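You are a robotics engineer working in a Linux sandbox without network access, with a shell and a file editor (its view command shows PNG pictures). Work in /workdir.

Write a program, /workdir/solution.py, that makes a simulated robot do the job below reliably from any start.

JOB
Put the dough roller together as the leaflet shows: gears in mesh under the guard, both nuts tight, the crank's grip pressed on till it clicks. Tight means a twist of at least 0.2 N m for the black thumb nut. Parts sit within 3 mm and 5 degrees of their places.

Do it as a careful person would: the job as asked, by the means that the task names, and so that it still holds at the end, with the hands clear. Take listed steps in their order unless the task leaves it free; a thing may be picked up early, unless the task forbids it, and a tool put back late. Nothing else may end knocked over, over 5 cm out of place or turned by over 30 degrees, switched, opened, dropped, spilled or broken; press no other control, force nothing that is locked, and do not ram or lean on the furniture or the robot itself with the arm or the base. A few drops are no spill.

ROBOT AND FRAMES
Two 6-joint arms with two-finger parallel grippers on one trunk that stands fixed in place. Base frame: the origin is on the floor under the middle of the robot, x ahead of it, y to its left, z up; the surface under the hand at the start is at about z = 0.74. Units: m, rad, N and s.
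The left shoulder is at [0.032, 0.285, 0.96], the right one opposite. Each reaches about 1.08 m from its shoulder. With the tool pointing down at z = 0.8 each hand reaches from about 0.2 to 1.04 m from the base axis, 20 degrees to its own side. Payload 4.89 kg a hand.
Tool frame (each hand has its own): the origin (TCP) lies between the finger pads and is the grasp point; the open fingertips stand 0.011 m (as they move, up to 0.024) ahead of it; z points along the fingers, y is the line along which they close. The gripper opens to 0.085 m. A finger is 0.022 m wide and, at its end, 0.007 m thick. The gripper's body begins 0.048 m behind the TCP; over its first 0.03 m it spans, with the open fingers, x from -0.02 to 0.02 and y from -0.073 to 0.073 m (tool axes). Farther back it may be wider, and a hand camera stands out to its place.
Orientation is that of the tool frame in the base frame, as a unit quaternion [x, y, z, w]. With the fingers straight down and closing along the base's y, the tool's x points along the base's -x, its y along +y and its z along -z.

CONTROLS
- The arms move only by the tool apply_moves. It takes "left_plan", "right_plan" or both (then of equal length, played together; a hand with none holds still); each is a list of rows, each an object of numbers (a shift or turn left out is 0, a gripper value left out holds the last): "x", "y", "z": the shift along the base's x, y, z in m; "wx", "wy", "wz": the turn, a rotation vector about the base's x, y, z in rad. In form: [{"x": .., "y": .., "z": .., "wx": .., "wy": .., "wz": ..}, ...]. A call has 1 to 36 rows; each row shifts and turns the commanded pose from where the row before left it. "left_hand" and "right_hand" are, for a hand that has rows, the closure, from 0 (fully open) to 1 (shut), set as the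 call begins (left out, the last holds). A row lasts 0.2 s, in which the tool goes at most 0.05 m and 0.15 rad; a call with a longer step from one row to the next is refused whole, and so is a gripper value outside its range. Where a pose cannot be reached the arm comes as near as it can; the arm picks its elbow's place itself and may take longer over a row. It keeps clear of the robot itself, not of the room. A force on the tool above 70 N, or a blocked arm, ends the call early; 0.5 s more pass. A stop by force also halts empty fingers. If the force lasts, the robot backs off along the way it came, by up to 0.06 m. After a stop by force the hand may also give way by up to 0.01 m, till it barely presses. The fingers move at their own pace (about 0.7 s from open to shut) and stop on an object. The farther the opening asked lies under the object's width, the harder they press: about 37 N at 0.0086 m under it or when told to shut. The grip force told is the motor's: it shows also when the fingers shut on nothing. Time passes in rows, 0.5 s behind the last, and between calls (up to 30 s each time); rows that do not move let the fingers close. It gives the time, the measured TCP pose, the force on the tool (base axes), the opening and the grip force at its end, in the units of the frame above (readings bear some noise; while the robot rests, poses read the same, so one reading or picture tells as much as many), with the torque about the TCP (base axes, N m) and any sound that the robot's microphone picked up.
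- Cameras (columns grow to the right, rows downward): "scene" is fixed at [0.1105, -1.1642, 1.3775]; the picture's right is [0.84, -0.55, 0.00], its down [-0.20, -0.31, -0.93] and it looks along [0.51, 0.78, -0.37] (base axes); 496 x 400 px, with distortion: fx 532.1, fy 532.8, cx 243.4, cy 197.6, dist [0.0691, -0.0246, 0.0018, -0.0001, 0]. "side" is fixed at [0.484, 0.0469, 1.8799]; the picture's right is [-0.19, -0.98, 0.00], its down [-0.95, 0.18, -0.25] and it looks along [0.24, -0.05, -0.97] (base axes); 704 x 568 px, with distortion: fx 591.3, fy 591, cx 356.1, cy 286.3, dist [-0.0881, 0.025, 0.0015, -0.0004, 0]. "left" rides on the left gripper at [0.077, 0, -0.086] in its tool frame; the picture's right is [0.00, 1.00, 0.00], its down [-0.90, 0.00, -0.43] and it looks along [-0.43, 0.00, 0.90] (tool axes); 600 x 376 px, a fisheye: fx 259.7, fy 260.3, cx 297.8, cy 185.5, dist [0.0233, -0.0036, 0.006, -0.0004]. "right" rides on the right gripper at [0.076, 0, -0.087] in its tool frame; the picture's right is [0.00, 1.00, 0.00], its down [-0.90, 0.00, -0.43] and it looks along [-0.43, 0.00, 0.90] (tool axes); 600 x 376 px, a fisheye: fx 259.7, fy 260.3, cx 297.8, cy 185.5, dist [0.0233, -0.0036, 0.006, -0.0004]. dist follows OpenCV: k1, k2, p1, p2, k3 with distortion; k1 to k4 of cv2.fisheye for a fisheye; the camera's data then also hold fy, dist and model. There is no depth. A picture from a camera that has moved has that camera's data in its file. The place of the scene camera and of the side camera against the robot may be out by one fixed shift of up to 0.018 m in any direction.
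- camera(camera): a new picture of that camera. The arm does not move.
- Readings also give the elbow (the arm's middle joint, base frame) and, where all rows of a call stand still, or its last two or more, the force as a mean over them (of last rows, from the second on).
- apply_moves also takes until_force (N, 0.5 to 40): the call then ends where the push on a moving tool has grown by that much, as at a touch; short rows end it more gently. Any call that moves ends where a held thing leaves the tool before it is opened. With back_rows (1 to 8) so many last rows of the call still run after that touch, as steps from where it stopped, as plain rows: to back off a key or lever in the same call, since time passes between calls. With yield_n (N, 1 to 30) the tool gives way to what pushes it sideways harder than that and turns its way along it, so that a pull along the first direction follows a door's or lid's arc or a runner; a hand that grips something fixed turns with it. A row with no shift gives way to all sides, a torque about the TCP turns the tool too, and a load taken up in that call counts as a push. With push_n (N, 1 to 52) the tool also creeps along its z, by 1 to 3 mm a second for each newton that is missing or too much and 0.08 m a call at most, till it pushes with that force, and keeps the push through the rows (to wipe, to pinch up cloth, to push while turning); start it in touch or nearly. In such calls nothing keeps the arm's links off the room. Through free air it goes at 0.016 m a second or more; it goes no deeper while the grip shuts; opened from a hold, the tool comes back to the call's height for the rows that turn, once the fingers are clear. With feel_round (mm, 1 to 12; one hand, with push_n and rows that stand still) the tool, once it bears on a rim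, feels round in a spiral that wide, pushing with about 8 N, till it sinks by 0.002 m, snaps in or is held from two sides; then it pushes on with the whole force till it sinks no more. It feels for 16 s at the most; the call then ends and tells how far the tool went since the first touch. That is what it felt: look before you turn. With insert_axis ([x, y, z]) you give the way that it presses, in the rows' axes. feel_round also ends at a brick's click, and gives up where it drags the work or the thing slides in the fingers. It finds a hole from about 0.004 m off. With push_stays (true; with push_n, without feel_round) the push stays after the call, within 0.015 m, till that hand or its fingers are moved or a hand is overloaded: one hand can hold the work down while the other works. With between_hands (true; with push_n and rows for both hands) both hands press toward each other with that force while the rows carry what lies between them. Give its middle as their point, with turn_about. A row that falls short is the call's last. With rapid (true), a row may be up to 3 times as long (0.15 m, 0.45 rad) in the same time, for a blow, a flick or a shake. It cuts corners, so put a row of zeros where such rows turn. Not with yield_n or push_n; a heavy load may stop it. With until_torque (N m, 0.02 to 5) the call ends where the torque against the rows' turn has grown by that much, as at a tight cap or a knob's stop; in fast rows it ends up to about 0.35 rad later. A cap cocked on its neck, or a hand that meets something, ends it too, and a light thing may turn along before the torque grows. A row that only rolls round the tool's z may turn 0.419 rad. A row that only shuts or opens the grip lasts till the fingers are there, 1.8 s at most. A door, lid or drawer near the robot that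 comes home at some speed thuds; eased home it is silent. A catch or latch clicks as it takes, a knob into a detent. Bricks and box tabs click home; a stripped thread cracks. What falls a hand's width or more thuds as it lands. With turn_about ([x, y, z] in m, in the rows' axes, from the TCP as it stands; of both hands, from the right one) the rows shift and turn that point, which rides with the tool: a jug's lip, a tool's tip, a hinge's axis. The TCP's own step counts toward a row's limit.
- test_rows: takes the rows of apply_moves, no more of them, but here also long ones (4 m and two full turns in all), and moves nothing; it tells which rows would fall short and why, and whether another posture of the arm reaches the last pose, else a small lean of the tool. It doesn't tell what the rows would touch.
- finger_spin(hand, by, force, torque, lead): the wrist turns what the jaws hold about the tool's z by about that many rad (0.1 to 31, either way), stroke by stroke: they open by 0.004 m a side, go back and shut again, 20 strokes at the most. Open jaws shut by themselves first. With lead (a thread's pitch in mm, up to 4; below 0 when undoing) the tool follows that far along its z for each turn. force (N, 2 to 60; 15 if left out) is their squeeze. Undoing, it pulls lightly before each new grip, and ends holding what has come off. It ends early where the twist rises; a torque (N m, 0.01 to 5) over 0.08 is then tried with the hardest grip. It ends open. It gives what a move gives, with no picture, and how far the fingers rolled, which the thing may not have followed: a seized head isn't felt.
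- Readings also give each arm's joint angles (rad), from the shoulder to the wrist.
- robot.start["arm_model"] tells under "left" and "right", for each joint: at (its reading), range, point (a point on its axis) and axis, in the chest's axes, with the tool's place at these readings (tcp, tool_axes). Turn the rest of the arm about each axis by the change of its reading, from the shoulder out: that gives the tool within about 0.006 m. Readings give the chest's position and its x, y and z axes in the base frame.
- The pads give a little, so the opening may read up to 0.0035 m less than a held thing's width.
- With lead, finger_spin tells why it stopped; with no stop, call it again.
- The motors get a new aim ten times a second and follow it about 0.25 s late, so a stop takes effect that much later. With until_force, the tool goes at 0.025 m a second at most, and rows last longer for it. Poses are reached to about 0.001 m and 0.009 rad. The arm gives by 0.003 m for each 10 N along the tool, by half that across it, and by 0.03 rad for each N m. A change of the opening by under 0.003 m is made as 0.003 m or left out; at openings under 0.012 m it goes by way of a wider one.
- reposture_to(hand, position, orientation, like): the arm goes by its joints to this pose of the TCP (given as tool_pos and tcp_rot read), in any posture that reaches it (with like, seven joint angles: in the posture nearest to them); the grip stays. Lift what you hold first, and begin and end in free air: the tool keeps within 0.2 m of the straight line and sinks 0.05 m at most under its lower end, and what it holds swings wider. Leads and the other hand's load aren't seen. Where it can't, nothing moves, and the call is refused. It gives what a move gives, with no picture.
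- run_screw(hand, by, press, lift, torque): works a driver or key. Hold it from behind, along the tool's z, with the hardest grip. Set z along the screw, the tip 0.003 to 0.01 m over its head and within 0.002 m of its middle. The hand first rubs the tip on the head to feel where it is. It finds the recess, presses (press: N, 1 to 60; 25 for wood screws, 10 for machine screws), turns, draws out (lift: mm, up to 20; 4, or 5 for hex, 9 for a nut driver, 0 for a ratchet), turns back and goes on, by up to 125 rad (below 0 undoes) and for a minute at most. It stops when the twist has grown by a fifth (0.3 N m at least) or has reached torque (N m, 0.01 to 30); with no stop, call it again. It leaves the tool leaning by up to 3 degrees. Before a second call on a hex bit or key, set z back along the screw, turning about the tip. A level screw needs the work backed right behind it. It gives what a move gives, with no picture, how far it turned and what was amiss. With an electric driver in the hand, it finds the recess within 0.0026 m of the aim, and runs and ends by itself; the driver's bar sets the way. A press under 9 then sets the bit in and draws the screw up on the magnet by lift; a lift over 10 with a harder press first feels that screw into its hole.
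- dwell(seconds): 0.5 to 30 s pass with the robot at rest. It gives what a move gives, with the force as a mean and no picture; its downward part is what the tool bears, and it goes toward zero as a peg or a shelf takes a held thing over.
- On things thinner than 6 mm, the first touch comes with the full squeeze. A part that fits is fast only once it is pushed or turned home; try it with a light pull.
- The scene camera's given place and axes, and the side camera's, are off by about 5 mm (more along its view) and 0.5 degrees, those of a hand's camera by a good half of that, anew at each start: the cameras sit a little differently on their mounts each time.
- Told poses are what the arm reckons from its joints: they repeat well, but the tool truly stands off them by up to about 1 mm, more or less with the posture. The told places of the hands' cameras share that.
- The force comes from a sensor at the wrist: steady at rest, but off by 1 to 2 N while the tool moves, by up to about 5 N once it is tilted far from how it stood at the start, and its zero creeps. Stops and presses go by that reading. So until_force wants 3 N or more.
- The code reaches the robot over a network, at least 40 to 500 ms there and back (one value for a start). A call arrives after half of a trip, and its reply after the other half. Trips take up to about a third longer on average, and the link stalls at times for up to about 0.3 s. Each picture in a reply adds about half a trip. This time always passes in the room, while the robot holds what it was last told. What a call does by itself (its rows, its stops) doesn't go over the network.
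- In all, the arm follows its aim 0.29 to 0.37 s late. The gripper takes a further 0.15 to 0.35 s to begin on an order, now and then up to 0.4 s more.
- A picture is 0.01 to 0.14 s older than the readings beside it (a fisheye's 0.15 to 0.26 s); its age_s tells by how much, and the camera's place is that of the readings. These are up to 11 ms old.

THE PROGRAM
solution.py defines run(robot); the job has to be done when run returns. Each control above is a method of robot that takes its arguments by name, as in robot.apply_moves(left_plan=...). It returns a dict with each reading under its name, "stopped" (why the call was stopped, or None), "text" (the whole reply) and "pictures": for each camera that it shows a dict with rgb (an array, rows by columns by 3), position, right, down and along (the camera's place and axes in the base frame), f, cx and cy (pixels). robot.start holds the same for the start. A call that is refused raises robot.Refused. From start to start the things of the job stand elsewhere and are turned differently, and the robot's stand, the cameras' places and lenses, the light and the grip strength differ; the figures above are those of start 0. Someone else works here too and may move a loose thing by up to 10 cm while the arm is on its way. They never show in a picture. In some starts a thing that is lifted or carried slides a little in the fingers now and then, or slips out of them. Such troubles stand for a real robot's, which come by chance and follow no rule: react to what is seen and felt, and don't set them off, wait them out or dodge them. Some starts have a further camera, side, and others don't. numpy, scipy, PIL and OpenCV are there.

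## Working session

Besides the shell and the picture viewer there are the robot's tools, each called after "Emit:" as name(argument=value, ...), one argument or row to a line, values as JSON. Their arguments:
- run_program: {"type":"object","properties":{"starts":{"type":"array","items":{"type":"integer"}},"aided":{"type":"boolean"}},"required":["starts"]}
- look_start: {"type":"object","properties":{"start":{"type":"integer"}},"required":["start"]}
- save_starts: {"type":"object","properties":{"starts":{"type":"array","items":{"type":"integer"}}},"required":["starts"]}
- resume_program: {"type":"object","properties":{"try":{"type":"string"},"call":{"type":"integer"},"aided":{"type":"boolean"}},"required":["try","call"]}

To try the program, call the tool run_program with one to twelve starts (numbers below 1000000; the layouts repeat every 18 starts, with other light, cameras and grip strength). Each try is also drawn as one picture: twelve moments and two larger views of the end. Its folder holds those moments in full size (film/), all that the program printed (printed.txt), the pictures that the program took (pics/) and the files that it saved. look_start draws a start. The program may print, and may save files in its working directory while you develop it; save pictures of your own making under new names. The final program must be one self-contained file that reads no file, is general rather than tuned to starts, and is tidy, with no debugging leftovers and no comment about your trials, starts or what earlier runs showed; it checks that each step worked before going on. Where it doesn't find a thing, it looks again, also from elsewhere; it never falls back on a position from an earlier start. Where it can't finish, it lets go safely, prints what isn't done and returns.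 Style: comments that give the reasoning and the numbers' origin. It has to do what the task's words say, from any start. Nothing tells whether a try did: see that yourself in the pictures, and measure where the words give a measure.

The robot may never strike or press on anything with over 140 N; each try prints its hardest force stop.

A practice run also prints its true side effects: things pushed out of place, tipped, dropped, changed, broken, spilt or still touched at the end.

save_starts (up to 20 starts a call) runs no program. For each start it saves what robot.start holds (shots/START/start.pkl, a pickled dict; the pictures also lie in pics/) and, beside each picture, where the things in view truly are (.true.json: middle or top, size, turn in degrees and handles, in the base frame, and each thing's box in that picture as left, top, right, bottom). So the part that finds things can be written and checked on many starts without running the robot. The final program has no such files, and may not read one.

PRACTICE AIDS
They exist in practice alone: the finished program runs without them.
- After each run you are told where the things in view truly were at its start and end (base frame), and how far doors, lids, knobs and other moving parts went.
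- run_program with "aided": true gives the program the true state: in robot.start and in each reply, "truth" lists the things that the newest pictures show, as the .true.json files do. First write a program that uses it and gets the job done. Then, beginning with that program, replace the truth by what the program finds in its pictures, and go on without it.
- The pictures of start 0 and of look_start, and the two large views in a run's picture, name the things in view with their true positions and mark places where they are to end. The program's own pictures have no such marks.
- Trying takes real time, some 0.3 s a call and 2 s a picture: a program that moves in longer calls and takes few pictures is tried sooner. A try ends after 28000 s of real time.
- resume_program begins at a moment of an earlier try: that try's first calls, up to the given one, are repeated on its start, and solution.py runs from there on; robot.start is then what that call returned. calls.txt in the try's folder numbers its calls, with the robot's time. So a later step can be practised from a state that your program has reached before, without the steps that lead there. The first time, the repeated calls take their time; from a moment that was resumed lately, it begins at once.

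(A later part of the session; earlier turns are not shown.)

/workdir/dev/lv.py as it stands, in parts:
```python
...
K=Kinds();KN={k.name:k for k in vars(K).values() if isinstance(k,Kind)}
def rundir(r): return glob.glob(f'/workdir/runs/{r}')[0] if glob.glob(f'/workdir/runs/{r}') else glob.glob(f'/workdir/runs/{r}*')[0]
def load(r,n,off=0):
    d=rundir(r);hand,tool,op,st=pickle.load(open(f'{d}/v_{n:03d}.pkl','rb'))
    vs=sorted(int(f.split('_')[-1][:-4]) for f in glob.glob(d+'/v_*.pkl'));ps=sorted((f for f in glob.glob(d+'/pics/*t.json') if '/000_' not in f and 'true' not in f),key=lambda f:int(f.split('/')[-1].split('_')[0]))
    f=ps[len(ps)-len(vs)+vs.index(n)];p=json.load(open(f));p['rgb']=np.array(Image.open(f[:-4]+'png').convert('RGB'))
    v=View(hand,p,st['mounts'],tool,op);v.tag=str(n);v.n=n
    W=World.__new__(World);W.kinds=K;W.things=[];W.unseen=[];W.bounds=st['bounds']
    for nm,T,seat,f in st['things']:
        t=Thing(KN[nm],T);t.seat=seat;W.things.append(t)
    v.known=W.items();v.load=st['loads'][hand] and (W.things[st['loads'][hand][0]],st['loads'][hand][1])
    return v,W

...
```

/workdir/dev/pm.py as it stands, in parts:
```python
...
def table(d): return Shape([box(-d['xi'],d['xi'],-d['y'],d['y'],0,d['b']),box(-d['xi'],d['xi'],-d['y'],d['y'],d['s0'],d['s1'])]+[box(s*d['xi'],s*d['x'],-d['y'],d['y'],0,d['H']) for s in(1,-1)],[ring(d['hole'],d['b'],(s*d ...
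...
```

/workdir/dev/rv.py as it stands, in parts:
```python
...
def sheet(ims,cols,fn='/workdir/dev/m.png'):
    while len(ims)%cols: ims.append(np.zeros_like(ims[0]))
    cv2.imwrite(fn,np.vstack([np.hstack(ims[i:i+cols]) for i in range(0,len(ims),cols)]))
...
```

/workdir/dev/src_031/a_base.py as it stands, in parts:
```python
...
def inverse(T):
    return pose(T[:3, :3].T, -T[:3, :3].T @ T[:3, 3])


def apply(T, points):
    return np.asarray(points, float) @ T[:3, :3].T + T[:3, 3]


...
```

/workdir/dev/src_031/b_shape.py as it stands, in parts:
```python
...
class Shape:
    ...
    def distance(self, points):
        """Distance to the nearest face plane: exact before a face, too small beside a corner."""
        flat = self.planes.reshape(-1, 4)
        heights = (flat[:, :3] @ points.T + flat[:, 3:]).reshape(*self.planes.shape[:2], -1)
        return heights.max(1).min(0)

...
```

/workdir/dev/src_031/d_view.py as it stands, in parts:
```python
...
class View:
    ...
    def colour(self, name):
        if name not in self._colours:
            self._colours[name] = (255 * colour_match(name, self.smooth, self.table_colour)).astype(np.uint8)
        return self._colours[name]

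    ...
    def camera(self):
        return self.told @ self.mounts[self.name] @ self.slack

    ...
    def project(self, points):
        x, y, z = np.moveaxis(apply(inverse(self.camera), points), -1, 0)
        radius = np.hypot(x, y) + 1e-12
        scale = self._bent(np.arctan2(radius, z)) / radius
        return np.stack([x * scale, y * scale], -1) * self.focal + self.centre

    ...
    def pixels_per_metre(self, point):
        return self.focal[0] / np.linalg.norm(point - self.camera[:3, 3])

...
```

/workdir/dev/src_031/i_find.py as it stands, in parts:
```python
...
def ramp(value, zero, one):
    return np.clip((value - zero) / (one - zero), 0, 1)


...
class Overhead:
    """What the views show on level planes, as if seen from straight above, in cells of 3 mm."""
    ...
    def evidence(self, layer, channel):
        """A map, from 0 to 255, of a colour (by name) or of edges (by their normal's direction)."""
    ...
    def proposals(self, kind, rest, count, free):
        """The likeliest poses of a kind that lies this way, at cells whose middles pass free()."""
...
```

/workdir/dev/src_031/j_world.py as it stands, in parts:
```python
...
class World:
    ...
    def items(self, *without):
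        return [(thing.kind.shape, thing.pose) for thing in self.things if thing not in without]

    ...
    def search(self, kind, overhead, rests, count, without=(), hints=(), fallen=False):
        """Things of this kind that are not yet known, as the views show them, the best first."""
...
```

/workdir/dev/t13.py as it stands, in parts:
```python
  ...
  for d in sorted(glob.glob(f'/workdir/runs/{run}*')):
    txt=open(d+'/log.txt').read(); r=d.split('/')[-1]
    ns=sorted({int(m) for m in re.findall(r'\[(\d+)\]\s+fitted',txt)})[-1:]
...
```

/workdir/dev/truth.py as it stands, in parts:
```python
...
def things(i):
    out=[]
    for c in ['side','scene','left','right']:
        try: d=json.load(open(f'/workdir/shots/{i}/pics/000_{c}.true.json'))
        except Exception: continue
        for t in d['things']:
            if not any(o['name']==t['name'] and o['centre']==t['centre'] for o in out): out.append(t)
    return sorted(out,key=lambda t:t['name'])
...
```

```bash
cd /workdir; cat src/i_*; cat > dev/t15.py <<'E'
from lv import *
run='031_start80'
ns=sorted(int(f.split('_')[-1][:-4]) for f in glob.glob(rundir(run)+'/v_*.pkl'))
P=np.array([0.753,-0.171,0.753]); ims=[]
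for n in ns:
    v,W=load(run,n); uv=v.project(P[None])[0]
    ppm=v.pixels_per_metre(P)
    if 20<uv[0]<580 and 20<uv[1]<356 and (P-v.camera[:3,3])@v.camera[:3,2]>0:
        print(n,v.name,uv.round(),round(ppm),round(v.worth,2), v.camera[:3,3])
        if ppm>480:
            c=cv2.getRectSubPix(np.ascontiguousarray(v.rgb[...,::-1]),(90,90),tuple(map(float,uv))); c=cv2.resize(c,(270,270),interpolation=cv2.INTER_CUBIC); cv2.putText(c,str(n),(5,18),0,.6,(0,255,255),2); ims.append(c)
sheet(ims[:15],5)
E
cd dev; python3 t15.py
```

```text
# ---------------------------------------------------------------------------------------------
# Finding things by outline and colour
# ---------------------------------------------------------------------------------------------

def ramp(value, zero, one):
    return np.clip((value - zero) / (one - zero), 0, 1)


def colour_match(colour, rgb, table):
    """How well pixels match a colour, from 0 to 1. Colours are logarithms of ratios to the table's
    own, which takes out exposure and cast; the bounds enclose each colour from shade to highlight."""
    red, light, blue = np.moveaxis(np.log(rgb + 8) - np.log(table + 8), -1, 0)
    red, blue = red - light, blue - light
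    cool = blue - red
    if colour == "blue":
        return ramp(cool, 0.25, 0.5)
    if colour == "red":
        return ramp(red, 0.22, 0.38) * ramp(blue, -0.35, -0.2)
    if colour == "gold":
        return ramp(blue, -0.12, -0.3) * ramp(light, 0.1, -0.1)
    if colour == "brown":
        return ramp(red, 0.04, 0.13) * ramp(red, 0.5, 0.38) * ramp(blue, -0.32, -0.2) * ramp(light, -0.25, -0.5)
    if colour == "dark":
        return ramp(light, -0.2, -0.5) * ramp(cool, -0.05, 0.05) * ramp(cool, 0.5, 0.35)
    if colour == "table":
        return ramp(np.abs(cool), 0.11, 0.05) * ramp(light, -0.5, -0.3)
    if colour == "wood":
        return ramp(cool, -0.06, -0.16) * ramp(light, -0.7, -0.4)
    # Steel and white plastic are just a little cooler than the table, or blown out.
    cooler = np.maximum(ramp(cool, -0.03, 0.08), 0.7 * ramp(rgb.min(-1), 235, 250))
    return cooler * ramp(cool, 0.45, 0.3) * ramp(light, -1.0, -0.6)


class Overhead:
    """What the views show on level planes, as if seen from straight above, in cells of 3 mm."""

    CELL, LAYER, DIRECTIONS = 3 * MM, 8 * MM, 8

    def __init__(self, views, floor, low, high):
        self.views, self.floor, self.low = views, floor, np.array(low)
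        self.size = 8 * np.ceil((np.array(high) - low) / self.CELL / 8).astype(int)
        self.maps = {}

    def _warp(self, view, layer):
        """The view's pixels under each cell and their weights, worked out for every eighth cell."""
        x, y = np.meshgrid(*(self.low[k] + self.CELL * (np.arange(0, self.size[k], 8) + 3.5) for k in (0, 1)),
                           indexing="ij")
        points = np.stack([x, y, 0 * x + self.floor + layer * self.LAYER], -1)
        sight = points - view.camera[:3, 3]
        slant = (sight[..., :2] ** 2).sum(-1) / sight[..., 2] ** 2
        weight = view.worth * np.exp(-slant) / (sight ** 2).sum(-1) * (sight @ view.camera[:3, 2] > 0)
        pixels, weight = (cv2.resize(a.astype(np.float32), tuple(map(int, self.size[::-1])))
                          for a in (view.project(points), weight))
        return pixels, weight * cv2.remap(view.open_pixels, pixels, None, cv2.INTER_NEAREST)

    def _blend(self, layer, measure):
        total, weights = 0, 1e-3
        for view in self.views:
            pixels, weight = self._warp(view, layer)
            if weight.max() > 0:
                total, weights = total + measure(view, pixels) * weight[..., None], weights + weight
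        return total / weights[..., None] if np.ndim(total) else np.zeros((*self.size, 2), np.float32)

    @staticmethod
    def _edge_field(view, pixels):
        """Gradients with doubled angles, so that both signs agree, and with their length capped."""
        flat = cv2.remap(view.smooth, pixels, None, cv2.INTER_LINEAR)
        dx, dy = cv2.Sobel(flat, -1, 0, 1, scale=0.125), cv2.Sobel(flat, -1, 1, 0, scale=0.125)
        xx, yy, xy = (cv2.transform(p, np.ones((1, 3))) for p in (dx * dx, dy * dy, dx * dy))
        return np.dstack([xx - yy, 2 * xy]) / (xx + yy + 10.0 ** 2)[..., None]

    def evidence(self, layer, channel):
        """A map, from 0 to 255, of a colour (by name) or of edges (by their normal's direction)."""
        if (layer, channel) not in self.maps:
            if isinstance(channel, str):
                found = {channel: self._blend(layer, lambda view, pixels: cv2.remap(
                    view.colour(channel), pixels, None, cv2.INTER_LINEAR)[..., None])[..., 0]}
            else:
                field = self._blend(layer, self._edge_field)
                found = {k: 255 * cv2.dilate(field @ np.float32([np.cos(a), np.sin(a)]), np.ones((3, 3)))
                         for k, a in enumerate(np.arange(self.DIRECTIONS) * 2 * np.pi / self.DIRECTIONS)}
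            self.maps.update({(layer, k): np.clip(v, 0, 255).astype(np.uint8) for k, v in found.items()})
        return self.maps[layer, channel]

    def _mean_evidence(self, points, channels):
        """For each cell, the mean evidence at these points, taken from that cell."""
        total = np.zeros(self.size, np.uint16)
        for (i, j), z, channel in zip(np.round(points[:, :2] / self.CELL).astype(int), points[:, 2], channels):
            rows, columns = self.size
            source = self.evidence(int(round(z / self.LAYER)), channel)
            total[max(-i, 0):rows - max(i, 0), max(-j, 0):columns - max(j, 0)] += \
                source[max(i, 0):rows - max(-i, 0), max(j, 0):columns - max(-j, 0)]
        return total * np.float32(1 / 255 / len(points))

    def proposals(self, kind, rest, count, free):
        """The likeliest poses of a kind that lies this way, at cells whose middles pass free()."""
        eye = apply(inverse(rest), 0.7 * EZ)
        points, tangents = kind.shape.outline(eye)
        level = (np.abs(tangents @ rest[2, :3]) < 0.3) & ~kind.shape.hides(eye, points)
        points, tangents = (some(a[level], 60) for a in (points, tangents))
        patches = [(colour, apply(rest, some(inner, 20))) for colour, inner in kind.patches]
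        for _, inner in patches:
            inner[:, 2] = np.round(inner[:, 2] / self.LAYER / 2) * self.LAYER * 2
        # Turns in steps that move the farthest point by two cells.
        span = np.linalg.norm(apply(rest, points)[:, :2], axis=1).max()
        best, best_yaw = np.zeros(self.size, np.float32), np.zeros(self.size, np.float32)
        for yaw in np.linspace(0, 360, max(24, int(np.pi * span / self.CELL)), endpoint=False):
            T = turn(EZ, yaw) @ rest
            along = tangents @ T[:3, :3].T
            normals = np.round(np.arctan2(along[:, 0], -along[:, 1]) / np.pi * self.DIRECTIONS).astype(int)
            score = self._mean_evidence(apply(T, points), (normals % self.DIRECTIONS).tolist())
            for colour, inner in patches:
                score *= 0.15 + self._mean_evidence(apply(turn(EZ, yaw), inner), [colour] * len(inner))
            best_yaw[score > best] = yaw
            best = np.maximum(best, score)
        # Likenesses in the leaflet's print or on the next table have none of our table round them.
        around = (span + 0.02) * np.array([T[:3, 0] for T in spun(EZ, 16)])
        best *= 0.3 + 0.7 * ramp(self._mean_evidence(around, ["table"] * 16), 0.1, 0.45)
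        cells = np.argwhere((best == cv2.dilate(best, np.ones((7, 7)))) & (best > 0.05))
        cells = cells[np.argsort(-best[tuple(cells.T)])][:400]
        spots = np.c_[self.low + cells * self.CELL, np.full(len(cells), self.floor)]
        keep = free(spots + apply(rest, kind.shape.middle))
        return [(best[i, j], shift(*spot) @ turn(EZ, best_yaw[i, j]) @ rest)
                for (i, j), spot in zip(cells[keep][:count], spots[keep])]


def some(rows, count):
    return rows[np.linspace(0, len(rows) - 1, min(count, len(rows))).astype(int)]


def best_views(kind, T, views, others, count):
    """The views that show the most of a thing, and the largest."""
    points = apply(T, some(kind.patches[0][1], 20))
    worth = [view.worth * view.pixels_per_metre(points.mean(0)) ** 2 * view.free(points, others).mean()
             for view in views]
    return [views[k] for k in np.argsort(worth)[::-1][:count] if worth[k] > 0.1 * max(worth)]


def judge(kind, T, views, others):
    """How well the views bear out a kind at T, from 0 to 1, and the weight of the evidence.

    The weight grows with each edge sample that is found and shrinks with each that is missing,
    so it tells between two poses that look much alike."""
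    support = np.concatenate([np.zeros(0)] + [edge_support(kind.shape, T, view, others)[0] for view in views])
    shares = []
    for colour, points in kind.patches:
        points = apply(T, points)
        matches = [view.sample(view.colour(colour), view.project(points[free])[None])[0] / 255
                   for view in views for free in [view.free(points, others)] if free.any()]
        shares += [np.concatenate(matches).mean()] if matches else []
    if len(support) < 8:
        return 0.0, -1e3
    return support.mean() * np.sqrt(min(shares, default=1)), (support - 0.4).sum()


def credit(kind, T, view, others):
    """A score that tells between the ways in which a thing may lie. Each cell of the picture counts
    once: for the pose if it shows the edge or the colour that it should, else against it."""
    support, pixels = edge_support(kind.shape, T, view, others)
    cells, numbers = np.unique(np.round(pixels / view.CELL), axis=0, return_inverse=True)
    best = np.zeros(len(cells))
    np.maximum.at(best, numbers.ravel(), support)
    colour, camera = kind.patches[0][0], inverse(T) @ view.camera
    # Pale parts are too like the table for their outline to tell anything.
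    if colour == "pale":
        return (best - 0.4).sum()
    pixels, rays = view.cells
    depths = kind.shape.entry(camera[:3, 3], apply(camera, rays), 0)
    shown = depths < 1
    shown[shown] = view.free(apply(view.camera, rays[shown] * (depths[shown, None] - MM)), others)
    return (best - 0.4).sum() + (view.colour(colour)[tuple(pixels[shown].T)] / 255 - 0.5).sum()


def flipped(kind, T, rests):
    """The other ways in which a thing could lie in the same box, of those that are allowed."""
    for flip in kind.flips:
        for S, rest in itertools.product(kind.turns, rests):
            # The turn from the resting pose has to be one about the vertical, or nearly.
            tip = T @ flip @ S @ inverse(rest)
            if tip[2, 2] > np.cos(np.radians(12)):
                x, y, _ = apply(T, kind.shape.middle)
                yield pose(levelled(tip)[:3, :3], (x, y, kind.footing(T) - kind.footing(rest))) @ rest
                break


def refine(kind, T, views, others, off, rests=(), askew=0.15, lead=0.0):
    """Fits a thing that lies within off (mm) of T and within askew (mm and degrees) of its height
    and level, also the other ways round (those that rests allow, if it lies flat), over which earlier
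    views give T a lead in credit. Returns the best pose, its quality and its lead."""
    give = (off, off, askew, askew, askew, 8)
    reaches = [reach for reach in (12, 8, 5, 3) if reach <= off] + [2, 1]
    T = fit(kind.shape, T, views, others, give, reaches)
    flips = T @ kind.flips if askew > 1 else flipped(kind, T, rests)
    rivals = [T] + [fit(kind.shape, U, views, others, give, reaches[-3:]) for U in flips]
    if len(rivals) > 1:
        # A pose that reaches into something by more than the error of the views is the less likely.
        credits = np.array([sum(credit(kind, U, view, others) for view in views) + lead * (U is T)
                            - 60 * ramp(sunk(apply(U, kind.spheres[:, :3]), others), 2 * MM, 5 * MM) for U in rivals])
        T, lead = rivals[credits.argmax()], np.diff(np.sort(credits))[-1]
    return T, judge(kind, T, views, others)[0], lead


def fit_roll(kind, T, views, others, rolls):
    """A roller's pose, turned about its axis as its teeth show; the fit starts from each of the rolls."""
    rivals = [fit(kind.shape, T @ turn(EX, roll), views, others, (0.5, 0.3, 0.3, 5, 0.2, 0.2), (1.5, 1, 0.7),
                  T[:3, :3]) for roll in rolls]
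    return max(rivals, key=lambda U: judge(kind, U, views, others)[1])


def calibrate(shape, T, views, others, mounts):
    """Fits the frame's pose and both cameras' mounts to many views of it; returns the pose.

    Each view may also be off by itself a little, as the told tool pose is by up to 1 mm."""
    # How far (mm and degrees) the frame, the two mounts and the single views may be off.
    sizes = [(8, 8, 0.3, 0.03, 0.03, 3), *[(4, 4, 4, 0.3, 0.3, 0.3)] * 2,
             *[(0.4, 0.4, 0.4, 0.04, 0.04, 0.04)] * len(views)]
    prior = (1.5 / (np.array(sizes) * np.repeat([MM, np.pi / 180], 3))).ravel() ** 2
    total = np.zeros(len(prior))
    for count, reach in enumerate((9, 7, 5, 4, 3, 2, 2, 2)):
        if count % 3 == 0:
            edges = [view.visible_edges(shape, T, others) for view in views]
        blocks = []
        for k, (view, samples) in enumerate(zip(views, edges)):
            if len(samples[0]):
                points, rates, offsets, strength = view.edge_terms(T, samples, reach)
                rows = np.zeros((len(points), len(sizes), 6))
                rows[:, 0] = twist_rows(points, rates, T[:3, 3])
                rows[:, 1 + HANDS.index(view.name)] = rows[:, 3 + k] = \
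                    -twist_rows(points, rates, view.camera[:3, 3]) @ np.kron(np.eye(2), view.camera[:3, :3])
                blocks.append(np.c_[rows.reshape(len(points), -1), offsets, strength])
        terms = np.concatenate(blocks)
        step, _ = robust_step(terms[:, :-2], *terms[:, -2:].T, max(0.5, reach / 3), prior, -total)
        total += step
        frame_step, *steps = step.reshape(-1, 6)
        T = twisted(T, frame_step)
        for hand, twist in zip(HANDS, steps):
            mounts[hand] = mounts[hand] @ twisted(np.eye(4), twist)
        for view, twist in zip(views, steps[2:]):
            view.slack = view.slack @ twisted(np.eye(4), twist)
    return T
5 left [ 93. 247.] 306 1.0 [0.34 0.42 1.21]
7 left [268. 333.] 305 1.0 [0.59 0.53 1.21]
9 left [393. 307.] 339 1.0 [0.8  0.44 1.22]
12 left [456.  77.] 501 1.0 [0.81 0.05 1.22]
14 left [152.  23.] 486 1.0 [0.58 0.05 1.21]
16 left [188. 258.] 388 1.0 [0.34 0.1  1.21]
19 right [400. 258.] 394 0.37 [ 0.34 -0.42  1.21]
21 right [286. 256.] 432 1.0 [ 0.59 -0.53  1.21]
23 right [277. 232.] 484 1.0 [ 0.8  -0.44  1.22]
26 right [286. 188.] 536 1.0 [ 0.81 -0.05  1.22]
28 right [347. 173.] 521 1.0 [ 0.58 -0.05  1.21]
30 right [267. 262.] 422 1.0 [ 0.34 -0.1   1.21]
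32 right [178. 289.] 432 1.0 [0.37 0.05 1.16]
37 right [412. 204.] 381 1.0 [0.34 0.22 1.12]
39 right [61. 94.] 475 0.48 [ 0.29 -0.14  1.05]
46 left [451. 247.] 426 1.0 [0.42 0.14 1.16]
48 left [ 76. 215.] 476 1.0 [ 0.29 -0.14  1.04]
52 left [310. 335.] 439 1.0 [0.55 0.3  1.04]
54 left [281. 206.] 356 0.91 [0.2  0.21 1.04]
60 left [195. 334.] 263 1.0 [0.27 0.62 1.09]
64 left [ 52. 263.] 489 1.0 [0.51 0.15 1.1 ]
69 right [368. 330.] 417 1.0 [ 0.33 -0.47  1.1 ]
71 right [130.  95.] 668 1.0 [ 0.71 -0.34  1.1 ]
73 right [258. 229.] 543 0.2 [ 0.46 -0.03  1.1 ]
78 left [ 81. 152.] 240 1.0 [0.33 0.77 1.07]
85 right [42. 33.] 519 1.0 [ 0.41 -0.34  1.07]
87 right [371. 284.] 353 0.35 [ 0.24 -0.58  1.07]
89 right [133. 220.] 554 0.2 [ 0.74 -0.51  1.07]
91 right [397. 194.] 629 1.0 [0.57 0.02 1.07]
103 left [48. 39.] 376 1.0 [0.68 0.37 1.18]
105 left [218. 235.] 459 1.0 [0.74 0.18 1.2 ]
107 left [459. 108.] 469 1.0 [0.7  0.15 1.2 ]
117 right [406.  32.] 539 1.0 [ 0.68 -0.37  1.19]
119 right [360.  64.] 575 1.0 [ 0.74 -0.18  1.2 ]
121 right [297.  31.] 562 0.86 [ 0.69 -0.15  1.21]
127 left [472. 323.] 352 1.0 [0.32 0.3  1.12]
129 left [157. 250.] 248 1.0 [0.33 0.75 1.03]
133 left [159. 343.] 453 1.0 [0.36 0.14 1.03]
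138 right [334. 278.] 360 1.0 [ 0.21 -0.55  1.04]
140 right [143.  92.] 608 1.0 [ 0.6  -0.32  1.12]
142 right [310. 210.] 496 0.5 [0.36 0.03 1.03]
151 left [350. 240.] 303 1.0 [0.58 0.64 0.98]
154 right [ 66. 150.] 450 0.21 [ 0.31 -0.21  1.12]
158 right [495. 200.] 643 1.0 [ 0.42 -0.16  0.99]
160 right [173. 101.] 735 0.2 [ 0.72 -0.43  0.99]
```

View /workdir/dev/m.png

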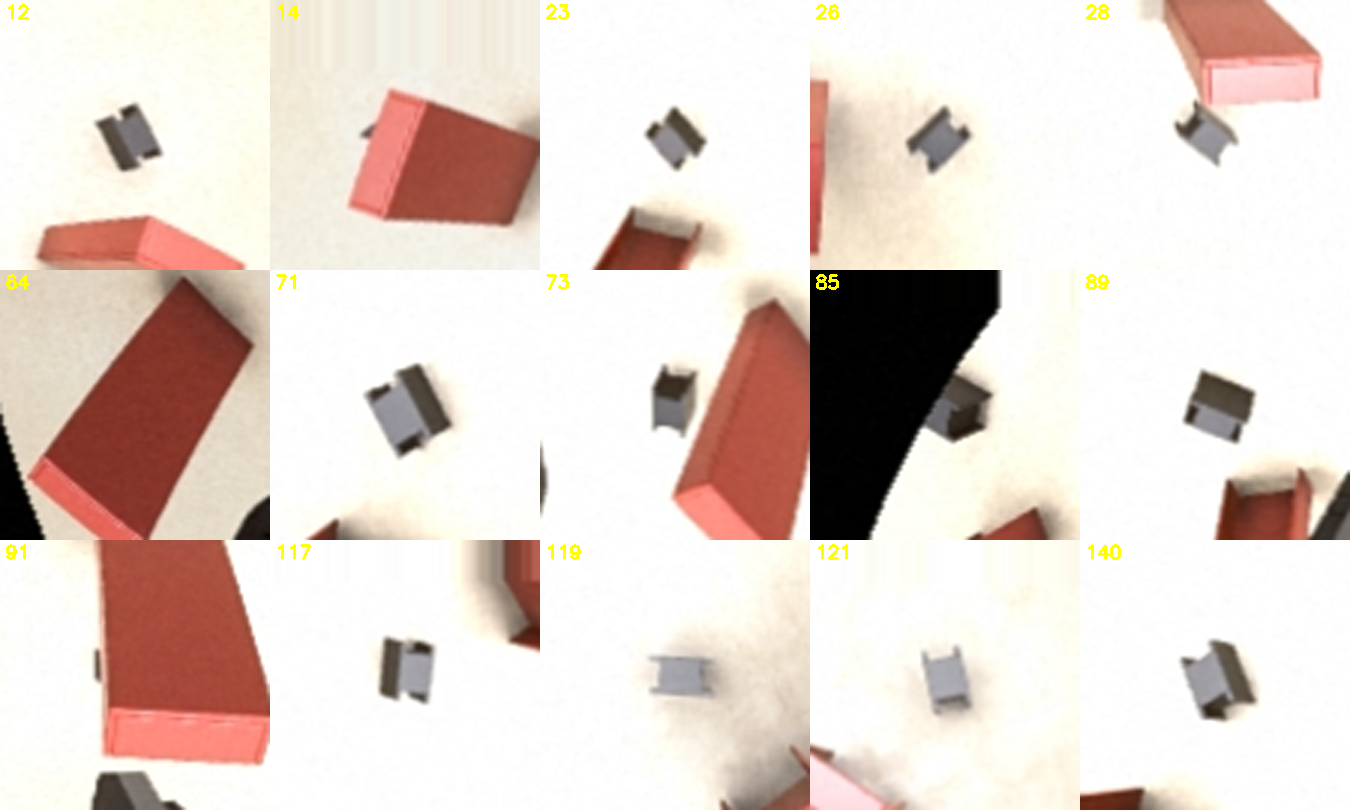

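```bash
cd /workdir; cat src/d_* | sed -n 1,110p; cat > dev/t15.py <<'E'
from lv import *
run='031_start80'
ns=sorted(int(f.split('_')[-1][:-4]) for f in glob.glob(rundir(run)+'/v_*.pkl'))
print(ns)
_,W=load(run,ns[-1]); m=pickle.load(open(f'{rundir(run)}/v_{ns[-1]}.pkl','rb'))[3]['mounts']
W.things=[t for t in W.things if t.kind not in (K.crank,)]
def ld(n):
    v=load(run,n)[0]; v.mounts=m; return v
V=[ld(n) for n in ns if n<=73]
P=np.array([0.753,-0.171,0.74])
ov=Overhead(V,FLOOR,*W.AREA)
for s,T in ov.proposals(K.keeper,K.keeper.first_rest,12,lambda p:np.ones(len(p),bool)): print(round(s,3),T[:3,3]*1e3)
for t in W.search(K.keeper,ov,[K.keeper.first_rest],5): print(t.middle*1e3,t.quality/K.keeper.clarity)
for v in V:
    if v.n in (12,23,26,28,71,73):
        p=P+[0,0,.026]; uv=v.project(p[None])[0].round().astype(int); print(v.n, v.rgb[uv[1],uv[0]], v.table if np.ndim(v.table)==1 else v.table[uv[1],uv[0]], v.colour('dark')[uv[1],uv[0]])
E
cd dev; python3 t15.py; grep -n "keeper" ../src/f_*; grep -n "stock" -A4 ../src/f_*
```

```text
# ---------------------------------------------------------------------------------------------
# Pictures, and fitting shapes to their edges
# ---------------------------------------------------------------------------------------------

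class View:
    """A hand's picture. Its camera is the told one, corrected by the mount that was measured for it."""

    # Pixels closer together than this hardly tell more than one, as the lens blurs them.
    CELL = 3

    def __init__(self, name, picture, mounts, tool=None, opening=None, known=()):
        """known holds the (shape, pose) items that are known to stand on the table."""
        self.name, self.mounts, self.tool, self.opening, self.known = name, mounts, tool, opening, known
        self.rgb = np.asarray(picture["rgb"])
        axes = np.stack([picture[k] for k in ("right", "down", "along")], 1)
        self.told = pose(Rotation.from_matrix(axes).as_matrix(), picture["position"])
        self.focal = np.array([picture["f"], picture["fy"]])
        self.centre, self.dist = np.array([picture["cx"], picture["cy"]]), picture["dist"]
        self.slack = np.eye(4)
        self.smooth = cv2.GaussianBlur(self.rgb.astype(np.float32), (0, 0), 0.7)
        self._colours = {}

    def open_pixels(self):
        """1 where the picture shows the room, 0 where it shows the own hand or the lens's rim."""
        rows, columns = np.indices(self.rgb.shape[:2])
        mask = self.inside(np.dstack([columns, rows])).astype(np.uint8)
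        for solid in gripper_shape(self.opening).solids:
            outline = cv2.convexHull(self.project(apply(self.tool, solid.corners)).astype(np.int32))
            cv2.fillConvexPoly(mask, outline, 0)
        return cv2.erode(mask, np.ones((11, 11)))

    def table_colour(self):
        """The commonest of the bright, warm colours below the camera: that of the table's top."""
        x, y = np.meshgrid(*[np.linspace(-0.8, 0.8, 40)] * 2)
        eye, rays = self.camera[:3, 3], np.c_[x.ravel(), y.ravel(), -np.ones(x.size)] + 0.5 * self.camera[:3, 2]
        points = eye + rays * (FLOOR - eye[2]) / rays[:, 2:]
        bare = self.free(points, self.known)
        pixels = self.project(points[bare] if bare.sum() > 30 else points)[None]
        colours = self.sample(self.smooth, pixels)[self.sample(self.open_pixels, pixels, cv2.INTER_NEAREST) > 0]
        light = colours[:, 1]
        colours = colours[light >= 0.72 * np.percentile(light, 85)]
        warmth = (colours[:, 0] + 8) / (colours[:, 2] + 8)
        return np.median(colours[warmth >= np.percentile(warmth, 85) - 0.1], 0)

    @property
    def worth(self):
        """A picture in which the table is blown out shows little of the pale parts."""
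        return 1 - 0.8 * ramp(self.table_colour[1], 235, 253)

    def colour(self, name):
        if name not in self._colours:
            self._colours[name] = (255 * colour_match(name, self.smooth, self.table_colour)).astype(np.uint8)
        return self._colours[name]

    @property
    def camera(self):
        return self.told @ self.mounts[self.name] @ self.slack

    def _bent(self, angle):
        """OpenCV's fisheye model: how many focal lengths from the centre a ray at that angle shows."""
        k, a2 = self.dist, np.minimum(angle, 1.4) ** 2
        return angle * (1 + a2 * (k[0] + a2 * (k[1] + a2 * (k[2] + a2 * k[3]))))

    def project(self, points):
        x, y, z = np.moveaxis(apply(inverse(self.camera), points), -1, 0)
        radius = np.hypot(x, y) + 1e-12
        scale = self._bent(np.arctan2(radius, z)) / radius
        return np.stack([x * scale, y * scale], -1) * self.focal + self.centre

    def cells(self):
        """One pixel of each open cell, as (row, column), and its ray in the camera's axes."""
        pixels = self.CELL * np.argwhere(self.open_pixels[::self.CELL, ::self.CELL])
        flat, angles = (pixels[:, ::-1] - self.centre) / self.focal, np.linspace(0, 1.4, 100)
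        angle = np.interp(np.linalg.norm(flat, axis=1), self._bent(angles), angles)
        return pixels, np.c_[unit(flat) * np.sin(angle)[:, None], np.cos(angle)]

    def pixels_per_metre(self, point):
        return self.focal[0] / np.linalg.norm(point - self.camera[:3, 3])

    def inside(self, pixels, margin=4):
        height, width = self.rgb.shape[:2]
        u, v = pixels[..., 0], pixels[..., 1]
        # The lens's image circle just fills the picture's width.
        return ((u > margin) & (u < width - 1 - margin) & (v > margin) & (v < height - 1 - margin)
                & (np.linalg.norm(pixels - self.centre, axis=-1) < 0.485 * width - margin))

    def sample(self, image, pixels, how=cv2.INTER_LINEAR):
        pixels = pixels.astype(np.float32)
        return cv2.remap(image, pixels[..., 0], pixels[..., 1], how, borderMode=cv2.BORDER_REPLICATE)

    def free(self, points, others):
        """Whether points show in the picture, past the own gripper and the (shape, pose) others."""
        eye = self.camera[:3, 3]
        good = self.inside(self.project(points))
        blockers = [(shape, T, 0.3 * MM) for shape, T in others]
        if self.tool is not None:
            blockers.append((gripper_shape(self.opening), self.tool, 1.2 * MM))
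        for shape, T, grow in blockers:
            back = inverse(T)
            good[good] = ~shape.hides(apply(back, eye), apply(back, points[good]), grow)
        return good

    def visible_edges(self, shape, T, others=()):
        """The shape's edge samples that show here, with their tangents, in the shape's frame."""
        eye = apply(inverse(T), self.camera[:3, 3])
[5, 7, 9, 12, 14, 16, 19, 21, 23, 26, 28, 30, 32, 34, 37, 39, 41, 43, 46, 48, 50, 52, 54, 56, 58, 60, 62, 64, 67, 69, 71, 73, 76, 78, 80, 82, 85, 87, 89, 91, 93, 96, 99, 101, 103, 105, 107, 110, 113, 115, 117, 119, 121, 124, 127, 129, 131, 133, 136, 138, 140, 142, 145, 147, 149, 151, 154, 156, 158, 160]
0.541 [ 459. -413.  740.]
0.447 [ 222. -380.  740.]
0.422 [282. 697. 740.]
0.405 [711. 487. 740.]
0.398 [360. 694. 740.]
0.395 [345. 694. 740.]
0.392 [1119. -671.  740.]
0.352 [222. 472. 740.]
0.348 [ 222. -197.  740.]
0.347 [222. 652. 740.]
0.343 [ 222. -182.  740.]
0.341 [ 222. -212.  740.]
[ 217.95 -378.06  752.53] 0.3356517823328757
[1116.74 -670.62  752.5 ] 0.15782334541996254
[281.85 700.22 752.51] 0.13862725732576486
[363.16 697.87 752.5 ] 0.1231828924857898
120:        self.keeper = Kind("keeper", block_shape(25), "dark", 0.5, sides[:3],
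133:                      (self.grip, 1), (self.nut, 2), (self.keeper, 2), (self.crank, 1)]
142:        for block, height in ((self.bronze, 35.4), (self.keeper, 25)):
132:        self.stock = [(self.guard, 1), (self.plate, 1), (self.top, 2), (self.table, 2), (self.bronze, 2),
133-                      (self.grip, 1), (self.nut, 2), (self.keeper, 2), (self.crank, 1)]
134-        self.fixtures = self.frame, self.leaflet, self.rack, self.board
135-
136-    def _add_grasps(self):Traceback (most recent call last):
  File "/workdir/dev/t15.py", line 16, in <module>
    p=P+[0,0,.026]; uv=v.project(p[None])[0].round().astype(int); print(v.n, v.rgb[uv[1],uv[0]], v.table if np.ndim(v.table)==1 else v.table[uv[1],uv[0]], v.colour('dark')[uv[1],uv[0]])
                                                                                                                    ^^^^^^^
AttributeError: 'View' object has no attribute 'table'
```

```bash
cd /workdir; cat > dev/t15.py <<'E'
from lv import *
run='031_start80'
ns=sorted(int(f.split('_')[-1][:-4]) for f in glob.glob(rundir(run)+'/v_*.pkl'))
_,W=load(run,ns[-1]); m=pickle.load(open(f'{rundir(run)}/v_{ns[-1]}.pkl','rb'))[3]['mounts']
def ld(n):
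    v=load(run,n)[0]; v.mounts=m; return v
V=[ld(n) for n in ns if n<=73]
P=np.array([0.753,-0.171,0.74])
for v in V:
    if v.n in (12,23,26,28,71,73):
        p=P+[0,0,.026]; uv=v.project(p[None])[0].round().astype(int); c=v.smooth[uv[1],uv[0]]; r,l,b=np.log(c+8)-np.log(v.table_colour+8); print(v.n, c, v.table_colour, 'light %.2f cool %.2f'%(l,b-r), v.colour('dark')[uv[1],uv[0]])
ov=Overhead(V,FLOOR,*W.AREA)
pr=ov.proposals(K.keeper,K.keeper.first_rest,200,lambda p:np.ones(len(p),bool))
for k,(s,T) in enumerate(pr):
    if np.linalg.norm(T[:3,3]-P)<.03: print(k,round(s,3),T[:3,3]*1e3); 
ims=[]
ij=((P[:2]-ov.low)/ov.CELL).astype(int)
for layer in (0,2,4):
    for ch in ('dark','table',0):
        e=ov.evidence(layer,ch)[ij[0]-25:ij[0]+25,ij[1]-25:ij[1]+25]; ims.append(cv2.cvtColor(cv2.resize(e,(250,250),interpolation=cv2.INTER_NEAREST),cv2.COLOR_GRAY2BGR))
for v in V:
    if v.n in (12,26,28): ims.append(cv2.resize(v.rgb[...,::-1],(400,250))[:,75:325].copy())
sheet(ims,6)
print(K.keeper.patches[0][1].min(0),K.keeper.patches[0][1].max(0))
E
cd dev; python3 t15.py; sed -n 1,75p ../src/f_*
```

```text
12 [116.86 112.34 115.6 ] [231.05 212.48 191.28] light -0.61 cool 0.17 255
23 [144.45 139.95 144.29] [206.55 195.89 183.98] light -0.32 cool 0.11 102
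26 [128.1  127.84 133.52] [230.72 215.13 193.92] light -0.50 cool 0.21 251
28 [149.   146.84 151.18] [235.48 214.46 192.35] light -0.36 cool 0.21 138
71 [149.22 148.11 155.49] [238.12 220.78 196.19] light -0.38 cool 0.23 154
73 [114.6  111.45 114.68] [254.37 254.12 253.36] light -0.79 cool 0.00 139
67 0.185 [ 750. -170.  740.]
[-0.01 -0.02  0.  ] [0.01 0.02 0.02]


# ---------------------------------------------------------------------------------------------
# How the parts look, lie and are held
# ---------------------------------------------------------------------------------------------

class Kind:
    """A sort of thing: its shape, its colours, the ways it can lie, and its symmetries."""

    def __init__(self, name, shape, colour, clarity, downs=(-EZ,), turns=(np.eye(4),), perch=None, gold_from=None):
        """clarity is the quality that judge() usually gives the real thing; downs holds the directions
        that can point down; perch is the height (mm) at which it lies on its board."""
        self.name, self.shape, self.clarity, self.turns = name, shape, clarity, np.array(turns)
        # Poses on a level surface, with the middle over the origin; the usual one comes first.
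        self.rests = [self._resting(unit(down)) for down in downs]
        self.first_rest = self.rests[0] if perch is None else shift(*(-shape.middle[:2]), perch * MM)
        inner = self._inner_points()
        golden = inner[:, 0] > (np.inf if gold_from is None else gold_from * MM)
        self.patches = [(colour, inner[~golden])] + [("gold", inner[golden])] * bool(golden.any())
        # For each grasp, the part's width between the pads as they touch it and once they have shut on it.
        self.grasps, (self.widths, self.spans, self.grasp_costs) = np.zeros((0, 4, 4)), np.zeros((3, 0))
        self.spheres, self.flips = self._cover(), self._flips()

    def _resting(self, down):
        tilt = turn(unit(np.cross(down, -EZ)) if down[2] < 0.99 else EX, np.degrees(np.arccos(-down[2])))
        x, y, _ = apply(tilt, self.shape.middle)
        return shift(-x, -y, -apply(tilt, self.shape.corners)[:, 2].min()) @ tilt

    def footing(self, T):
        """The height of the surface that the thing would rest on at T."""
        return apply(T, self.shape.corners)[:, 2].min()

    def nearest_turn(self, T, like):
        """T under the symmetry that brings it nearest to the other pose."""
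        poses = T @ self.turns
        return poses[np.einsum("nij,ij->n", poses[:, :3, :3], like[:3, :3]).argmax()]

    def misfit(self, A, B):
        """Distance (m) and angle (degrees) between two poses; a round part's spin does not count."""
        middle = shift(*self.shape.middle)
        distance, angle = gap_between(self.nearest_turn(A, B) @ middle, B @ middle)
        if len(self.turns) > 4:
            axis = unit(twist_between(*self.turns[:2])[3:])
            angle = np.degrees(np.arccos(min(1, (A[:3, :3] @ axis) @ (B[:3, :3] @ axis))))
        return distance, angle

    def alike(self, A, B):
        distance, angle = gap_between(self.nearest_turn(A, B), B)
        return distance < 6 * MM and angle < 20

    def _flips(self):
        """The half turns that leave the thing's box in place, or its main body, and so are easily overlooked."""
        flips, centres = [np.eye(4)], (self.shape.middle, self.shape.boxes[0][0])
        for centre, axis in itertools.product(centres, np.eye(3)):
            flip = shift(*centre) @ turn(axis, 180) @ shift(*-centre)
            new = all(distance > 2 * MM or angle > 20 for distance, angle in (self.misfit(flip, T) for T in flips))
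            if new and np.linalg.norm(centre - self.shape.middle) < 3 * MM:
                flips.append(flip)
        return np.reshape(flips[1:], (-1, 4, 4))

    def _inner_points(self):
        """Points spread through the solids: wherever they are seen from, they show the surface."""
        random = np.random.default_rng(0)
        total = sum(np.prod(half) for _, half in self.shape.boxes)
        points = np.concatenate([middle + half * random.uniform(-0.8, 0.8, (int(150 * np.prod(half) / total), 3))
                                 for middle, half in self.shape.boxes])
        return points[self.shape.distance(points) < 0]

    def _cover(self):
        """Small spheres over the surface, by which a carried thing is kept clear of the others."""
        points = np.r_[self.shape.corners, self.shape.edges[:, :3], self.shape.outline(np.ones(3))[0]]
        cell = max(0.008, self.shape.radius / 6)
        points = points[np.unique(np.round(points / cell), axis=0, return_index=True)[1]]
        return np.c_[points, np.full(len(points), 2 * MM)]
```

View /workdir/dev/m.png

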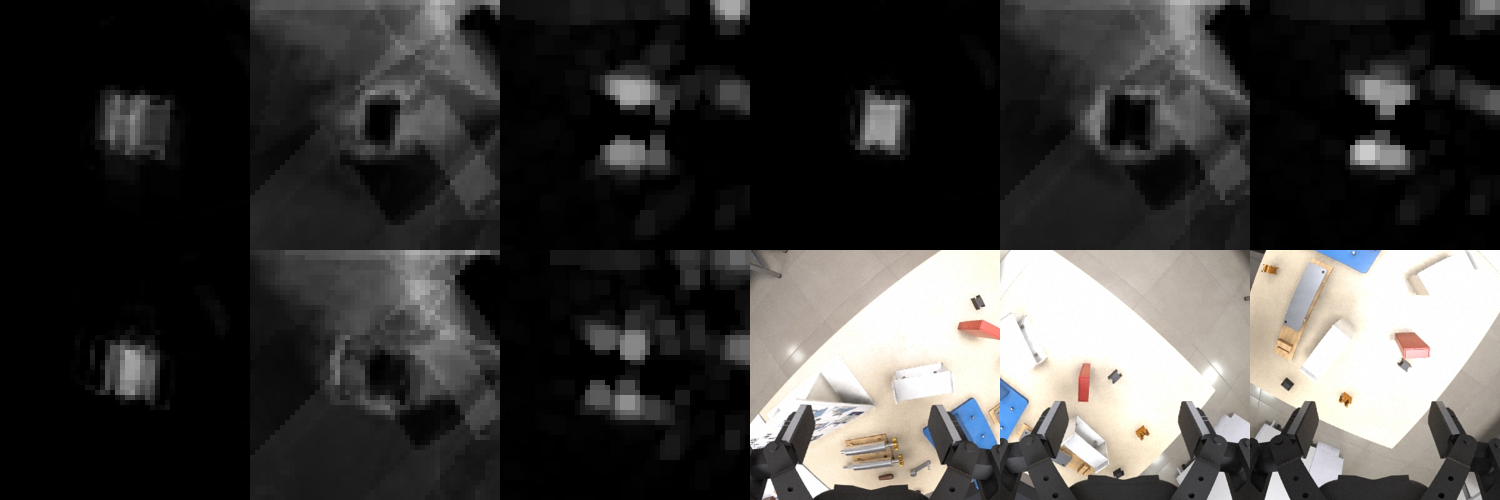

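```bash
cd /workdir/dev; cat core.py | head -30; cat > t16.py <<'E'
from lv import *
import re
_cm=colour_match
def variant(w):
    def cm(colour,rgb,table):
        m=_cm(colour,rgb,table)
        return np.maximum(m, w*ramp(rgb.min(-1),225,245)) if colour=='table' else m
    return cm
for d in sys.argv[1:]:
    run=d.split('/')[-1]
    log=open(d+'/log.txt').read()
    S=[(m.group(2),np.array(m.group(3).split(),float)/1e3) for m in re.finditer(r'\[(\d+)\] STOCK (.*?) \[(.*?)\]',log)]
    if run=='031_start80': S=[('keeper',np.array([.753,-.171,.753])),('keeper',np.array([.462,-.413,.753]))]
    ns=sorted(int(f.split('_')[-1][:-4]) for f in glob.glob(d+'/v_*.pkl'))[:32]
    _,W=load(run,ns[-1]); m=pickle.load(open(f'{d}/v_{ns[-1]:03d}.pkl','rb'))[3]['mounts']
    W.things=W.things[:2]
    V=[load(run,n)[0] for n in ns]
    for v in V: v.mounts=m
    ov=Overhead(V,FLOOR,*W.AREA); out=[]
    for w in (0,.3,1):
        colour_match=variant(w)
        for v in V: v._colours.pop('table',None)
        for k in [k for k in ov.maps if k[1]=='table']: del ov.maps[k]
        row=[]
        for kind in (K.keeper,K.nut,K.grip,K.bronze,K.crank):
            def free(points): return np.min([sh.distance(apply(inverse(T),points)) for sh,T in W.items()],0)>.3*np.ptp(kind.shape.corners,axis=0).min()
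            pr=ov.proposals(kind,kind.first_rest,100,free)
            row.append([next((k for k,(s,T) in enumerate(pr) if np.linalg.norm(apply(T,kind.shape.middle)[:2]-p[:2])<.012),99) for nm,p in S if nm==kind.name])
        out.append(str(row).replace(' ',''))
    print(run,*out,flush=True)
E
(python3 t16.py ../runs/031_start* > d1.txt 2>&1 &) ; python3 t16.py ../runs/030_start* > d2.txt 2>&1; sleep 20; cat d1.txt d2.txt
```

```text
import glob,pickle,json
L=lambda *a:None
for _f in sorted(x.split('/')[-1][:-3] for x in glob.glob('/workdir/src/*.py')): exec(compile(open(f'/workdir/src/{_f}.py').read(),_f,'exec'))
def tool_of(r,h): return pose(Rotation.from_quat(r[h+'_tcp_rot']).as_matrix(),r[h+'_tool_pos'])
S0=pickle.load(open('/workdir/shots/0/start.pkl','rb'))
NOM={h:inverse(tool_of(S0,h))@View(h,S0['pictures'][h],{}).told for h in HANDS}
def loadv(fn,mounts):
    p,r=pickle.load(open(fn,'rb')); tag=fn.split('/')[-1][:-4]
    h='right' if tag[:2] in('gd','bd') or tag in('t_top','t_c','pl_top') else 'left'
    v=View(h,p,mounts,None,.085); v.tool=v.told@inverse(NOM[h]); v.tag=tag; return v
def overlay(v,items,target=None,span=None,N=600,others=(),gamma=.75,up=None):
    eye=v.camera[:3,3]
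    if target is None: target=apply(items[0][1],items[0][0].middle)
    if span is None: span=items[0][0].radius*2.3
    d=unit(target-eye)
    if up is None: up=EZ if d[2]>-.95 else EX
    r=unit(np.cross(d,up)); dn=np.cross(d,r); g=(np.arange(N)-N/2+.5)*span/N
    uv=v.project(target+g[None,:,None]*r+g[:,None,None]*dn).astype(np.float32)
    im=cv2.remap(v.rgb,uv[...,0],uv[...,1],cv2.INTER_CUBIC); im=np.ascontiguousarray((255*(im/255.)**gamma).astype(np.uint8)[...,::-1])
    for k,(sh,T) in enumerate(items):
        P,_=v.visible_edges(sh,T,[o for o in list(items)+list(others) if o[1] is not T]); Y=apply(T,P)-eye
        s=np.linalg.norm(target-eye)/np.maximum(Y@d,1e-3); q=np.c_[(Y@r)*s,(Y@dn)*s]*N/span+N/2-.5
        for x in q[(np.abs(q)<2*N).all(1)]: cv2.circle(im,tuple(int(a) for a in x*16),17,[(0,255,0),(255,0,255),(0,0,255),(255,255,0)][k%4],-1,cv2.LINE_AA,4)
    cv2.putText(im,getattr(v,'tag',''),(5,18),0,.6,(0,255,255),2); return im
def sheet(ims,cols,fn='m.png'):
    ims=list(ims)
    while len(ims)%cols: ims.append(np.zeros_like(ims[0]))
    cv2.imwrite('/workdir/dev/'+fn,np.vstack([np.hstack(ims[i:i+cols]) for i in range(0,len(ims),cols)]))

np.set_printoptions(precision=2,suppress=True,linewidth=170)
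031_start75 [[0,1],[0,1],[0],[0,1],[0]] [[0,1],[0,1],[0],[0,1],[0]] [[0,1],[0,1],[0],[0,1],[0]]
031_start76 [[0,1],[0,1],[0],[0,1],[0]] [[0,1],[0,1],[0],[0,1],[0]] [[0,1],[0,1],[0],[0,1],[0]]
031_start78 [[0,1],[0,1],[0],[0,1],[0]] [[0,1],[0,1],[0],[0,1],[0]] [[0,1],[0,1],[0],[0,1],[0]]
031_start79 [[1,0],[0,1],[0],[0,1],[0]] [[1,0],[0,1],[0],[0,1],[0]] [[1,0],[0,1],[0],[0,1],[0]]
031_start80 [[64,0],[],[],[],[]] [[64,0],[],[],[],[]] [[64,0],[],[],[],[]]
031_start81 [[0,1],[0,1],[0],[0,1],[3]] [[0,1],[0,1],[0],[0,1],[3]] [[0,1],[0,1],[0],[0,1],[3]]
031_start82 [[0,1],[0,1],[0],[0,1],[0]] [[0,1],[0,1],[0],[0,1],[0]] [[0,1],[0,1],[0],[0,1],[0]]
031_start83 [[0,1],[0,1],[0],[0,1],[0]] [[0,1],[0,1],[0],[0,1],[0]] [[0,1],[0,1],[0],[0,1],[0]]
031_start87 [[1,0],[0,1],[0],[0,1],[0]] [[1,0],[0,1],[0],[0,1],[0]] [[1,0],[0,1],[0],[0,1],[0]]
031_start88 [[1,0],[1,0],[0],[1,0],[0]] [[1,0],[1,0],[0],[1,0],[0]] [[1,0],[1,0],[0],[1,0],[0]]
030_start67 [[0,1],[1,0],[0],[1,0],[1]] [[0,1],[1,0],[0],[1,0],[1]] [[0,1],[1,0],[0],[1,0],[1]]
030_start68 [[0,1],[0,1],[0],[0,1],[0]] [[0,1],[0,1],[0],[0,1],[0]] [[0,1],[0,1],[0],[0,1],[0]]
030_start69 [[0,1],[0,1],[0],[1,0],[0]] [[0,1],[0,1],[0],[1,0],[0]] [[0,1],[0,1],[0],[1,0],[0]]
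030_start70 [[1,0],[1,0],[0],[1,0],[0]] [[1,0],[1,0],[0],[1,0],[0]] [[1,0],[1,0],[0],[1,0],[0]]
030_start71 [[1,0],[0,1],[0],[0,1],[0]] [[1,0],[0,1],[0],[0,1],[0]] [[1,0],[0,1],[0],[0,1],[0]]
030_start72 [[1,0],[0,1],[0],[0,1],[0]] [[1,0],[0,1],[0],[0,1],[0]] [[1,0],[0,1],[0],[0,1],[0]]
030_start73 [[0,1],[0,1],[0],[0,1],[0]] [[0,1],[0,1],[0],[0,1],[0]] [[0,1],[0,1],[0],[0,1],[0]]
030_start74 [[0,1],[0,1],[0],[1,0],[0]] [[0,1],[0,1],[0],[1,0],[0]] [[0,1],[0,1],[0],[1,0],[0]]
030_start77 [[0,1],[0,1],[0],[1,0],[0]] [[0,1],[0,1],[0],[1,0],[0]] [[0,1],[0,1],[0],[1,0],[0]]
030_start84 [[0,1],[0,1],[0],[0,1],[0]] [[0,1],[0,1],[0],[0,1],[0]] [[0,1],[0,1],[0],[0,1],[0]]
```

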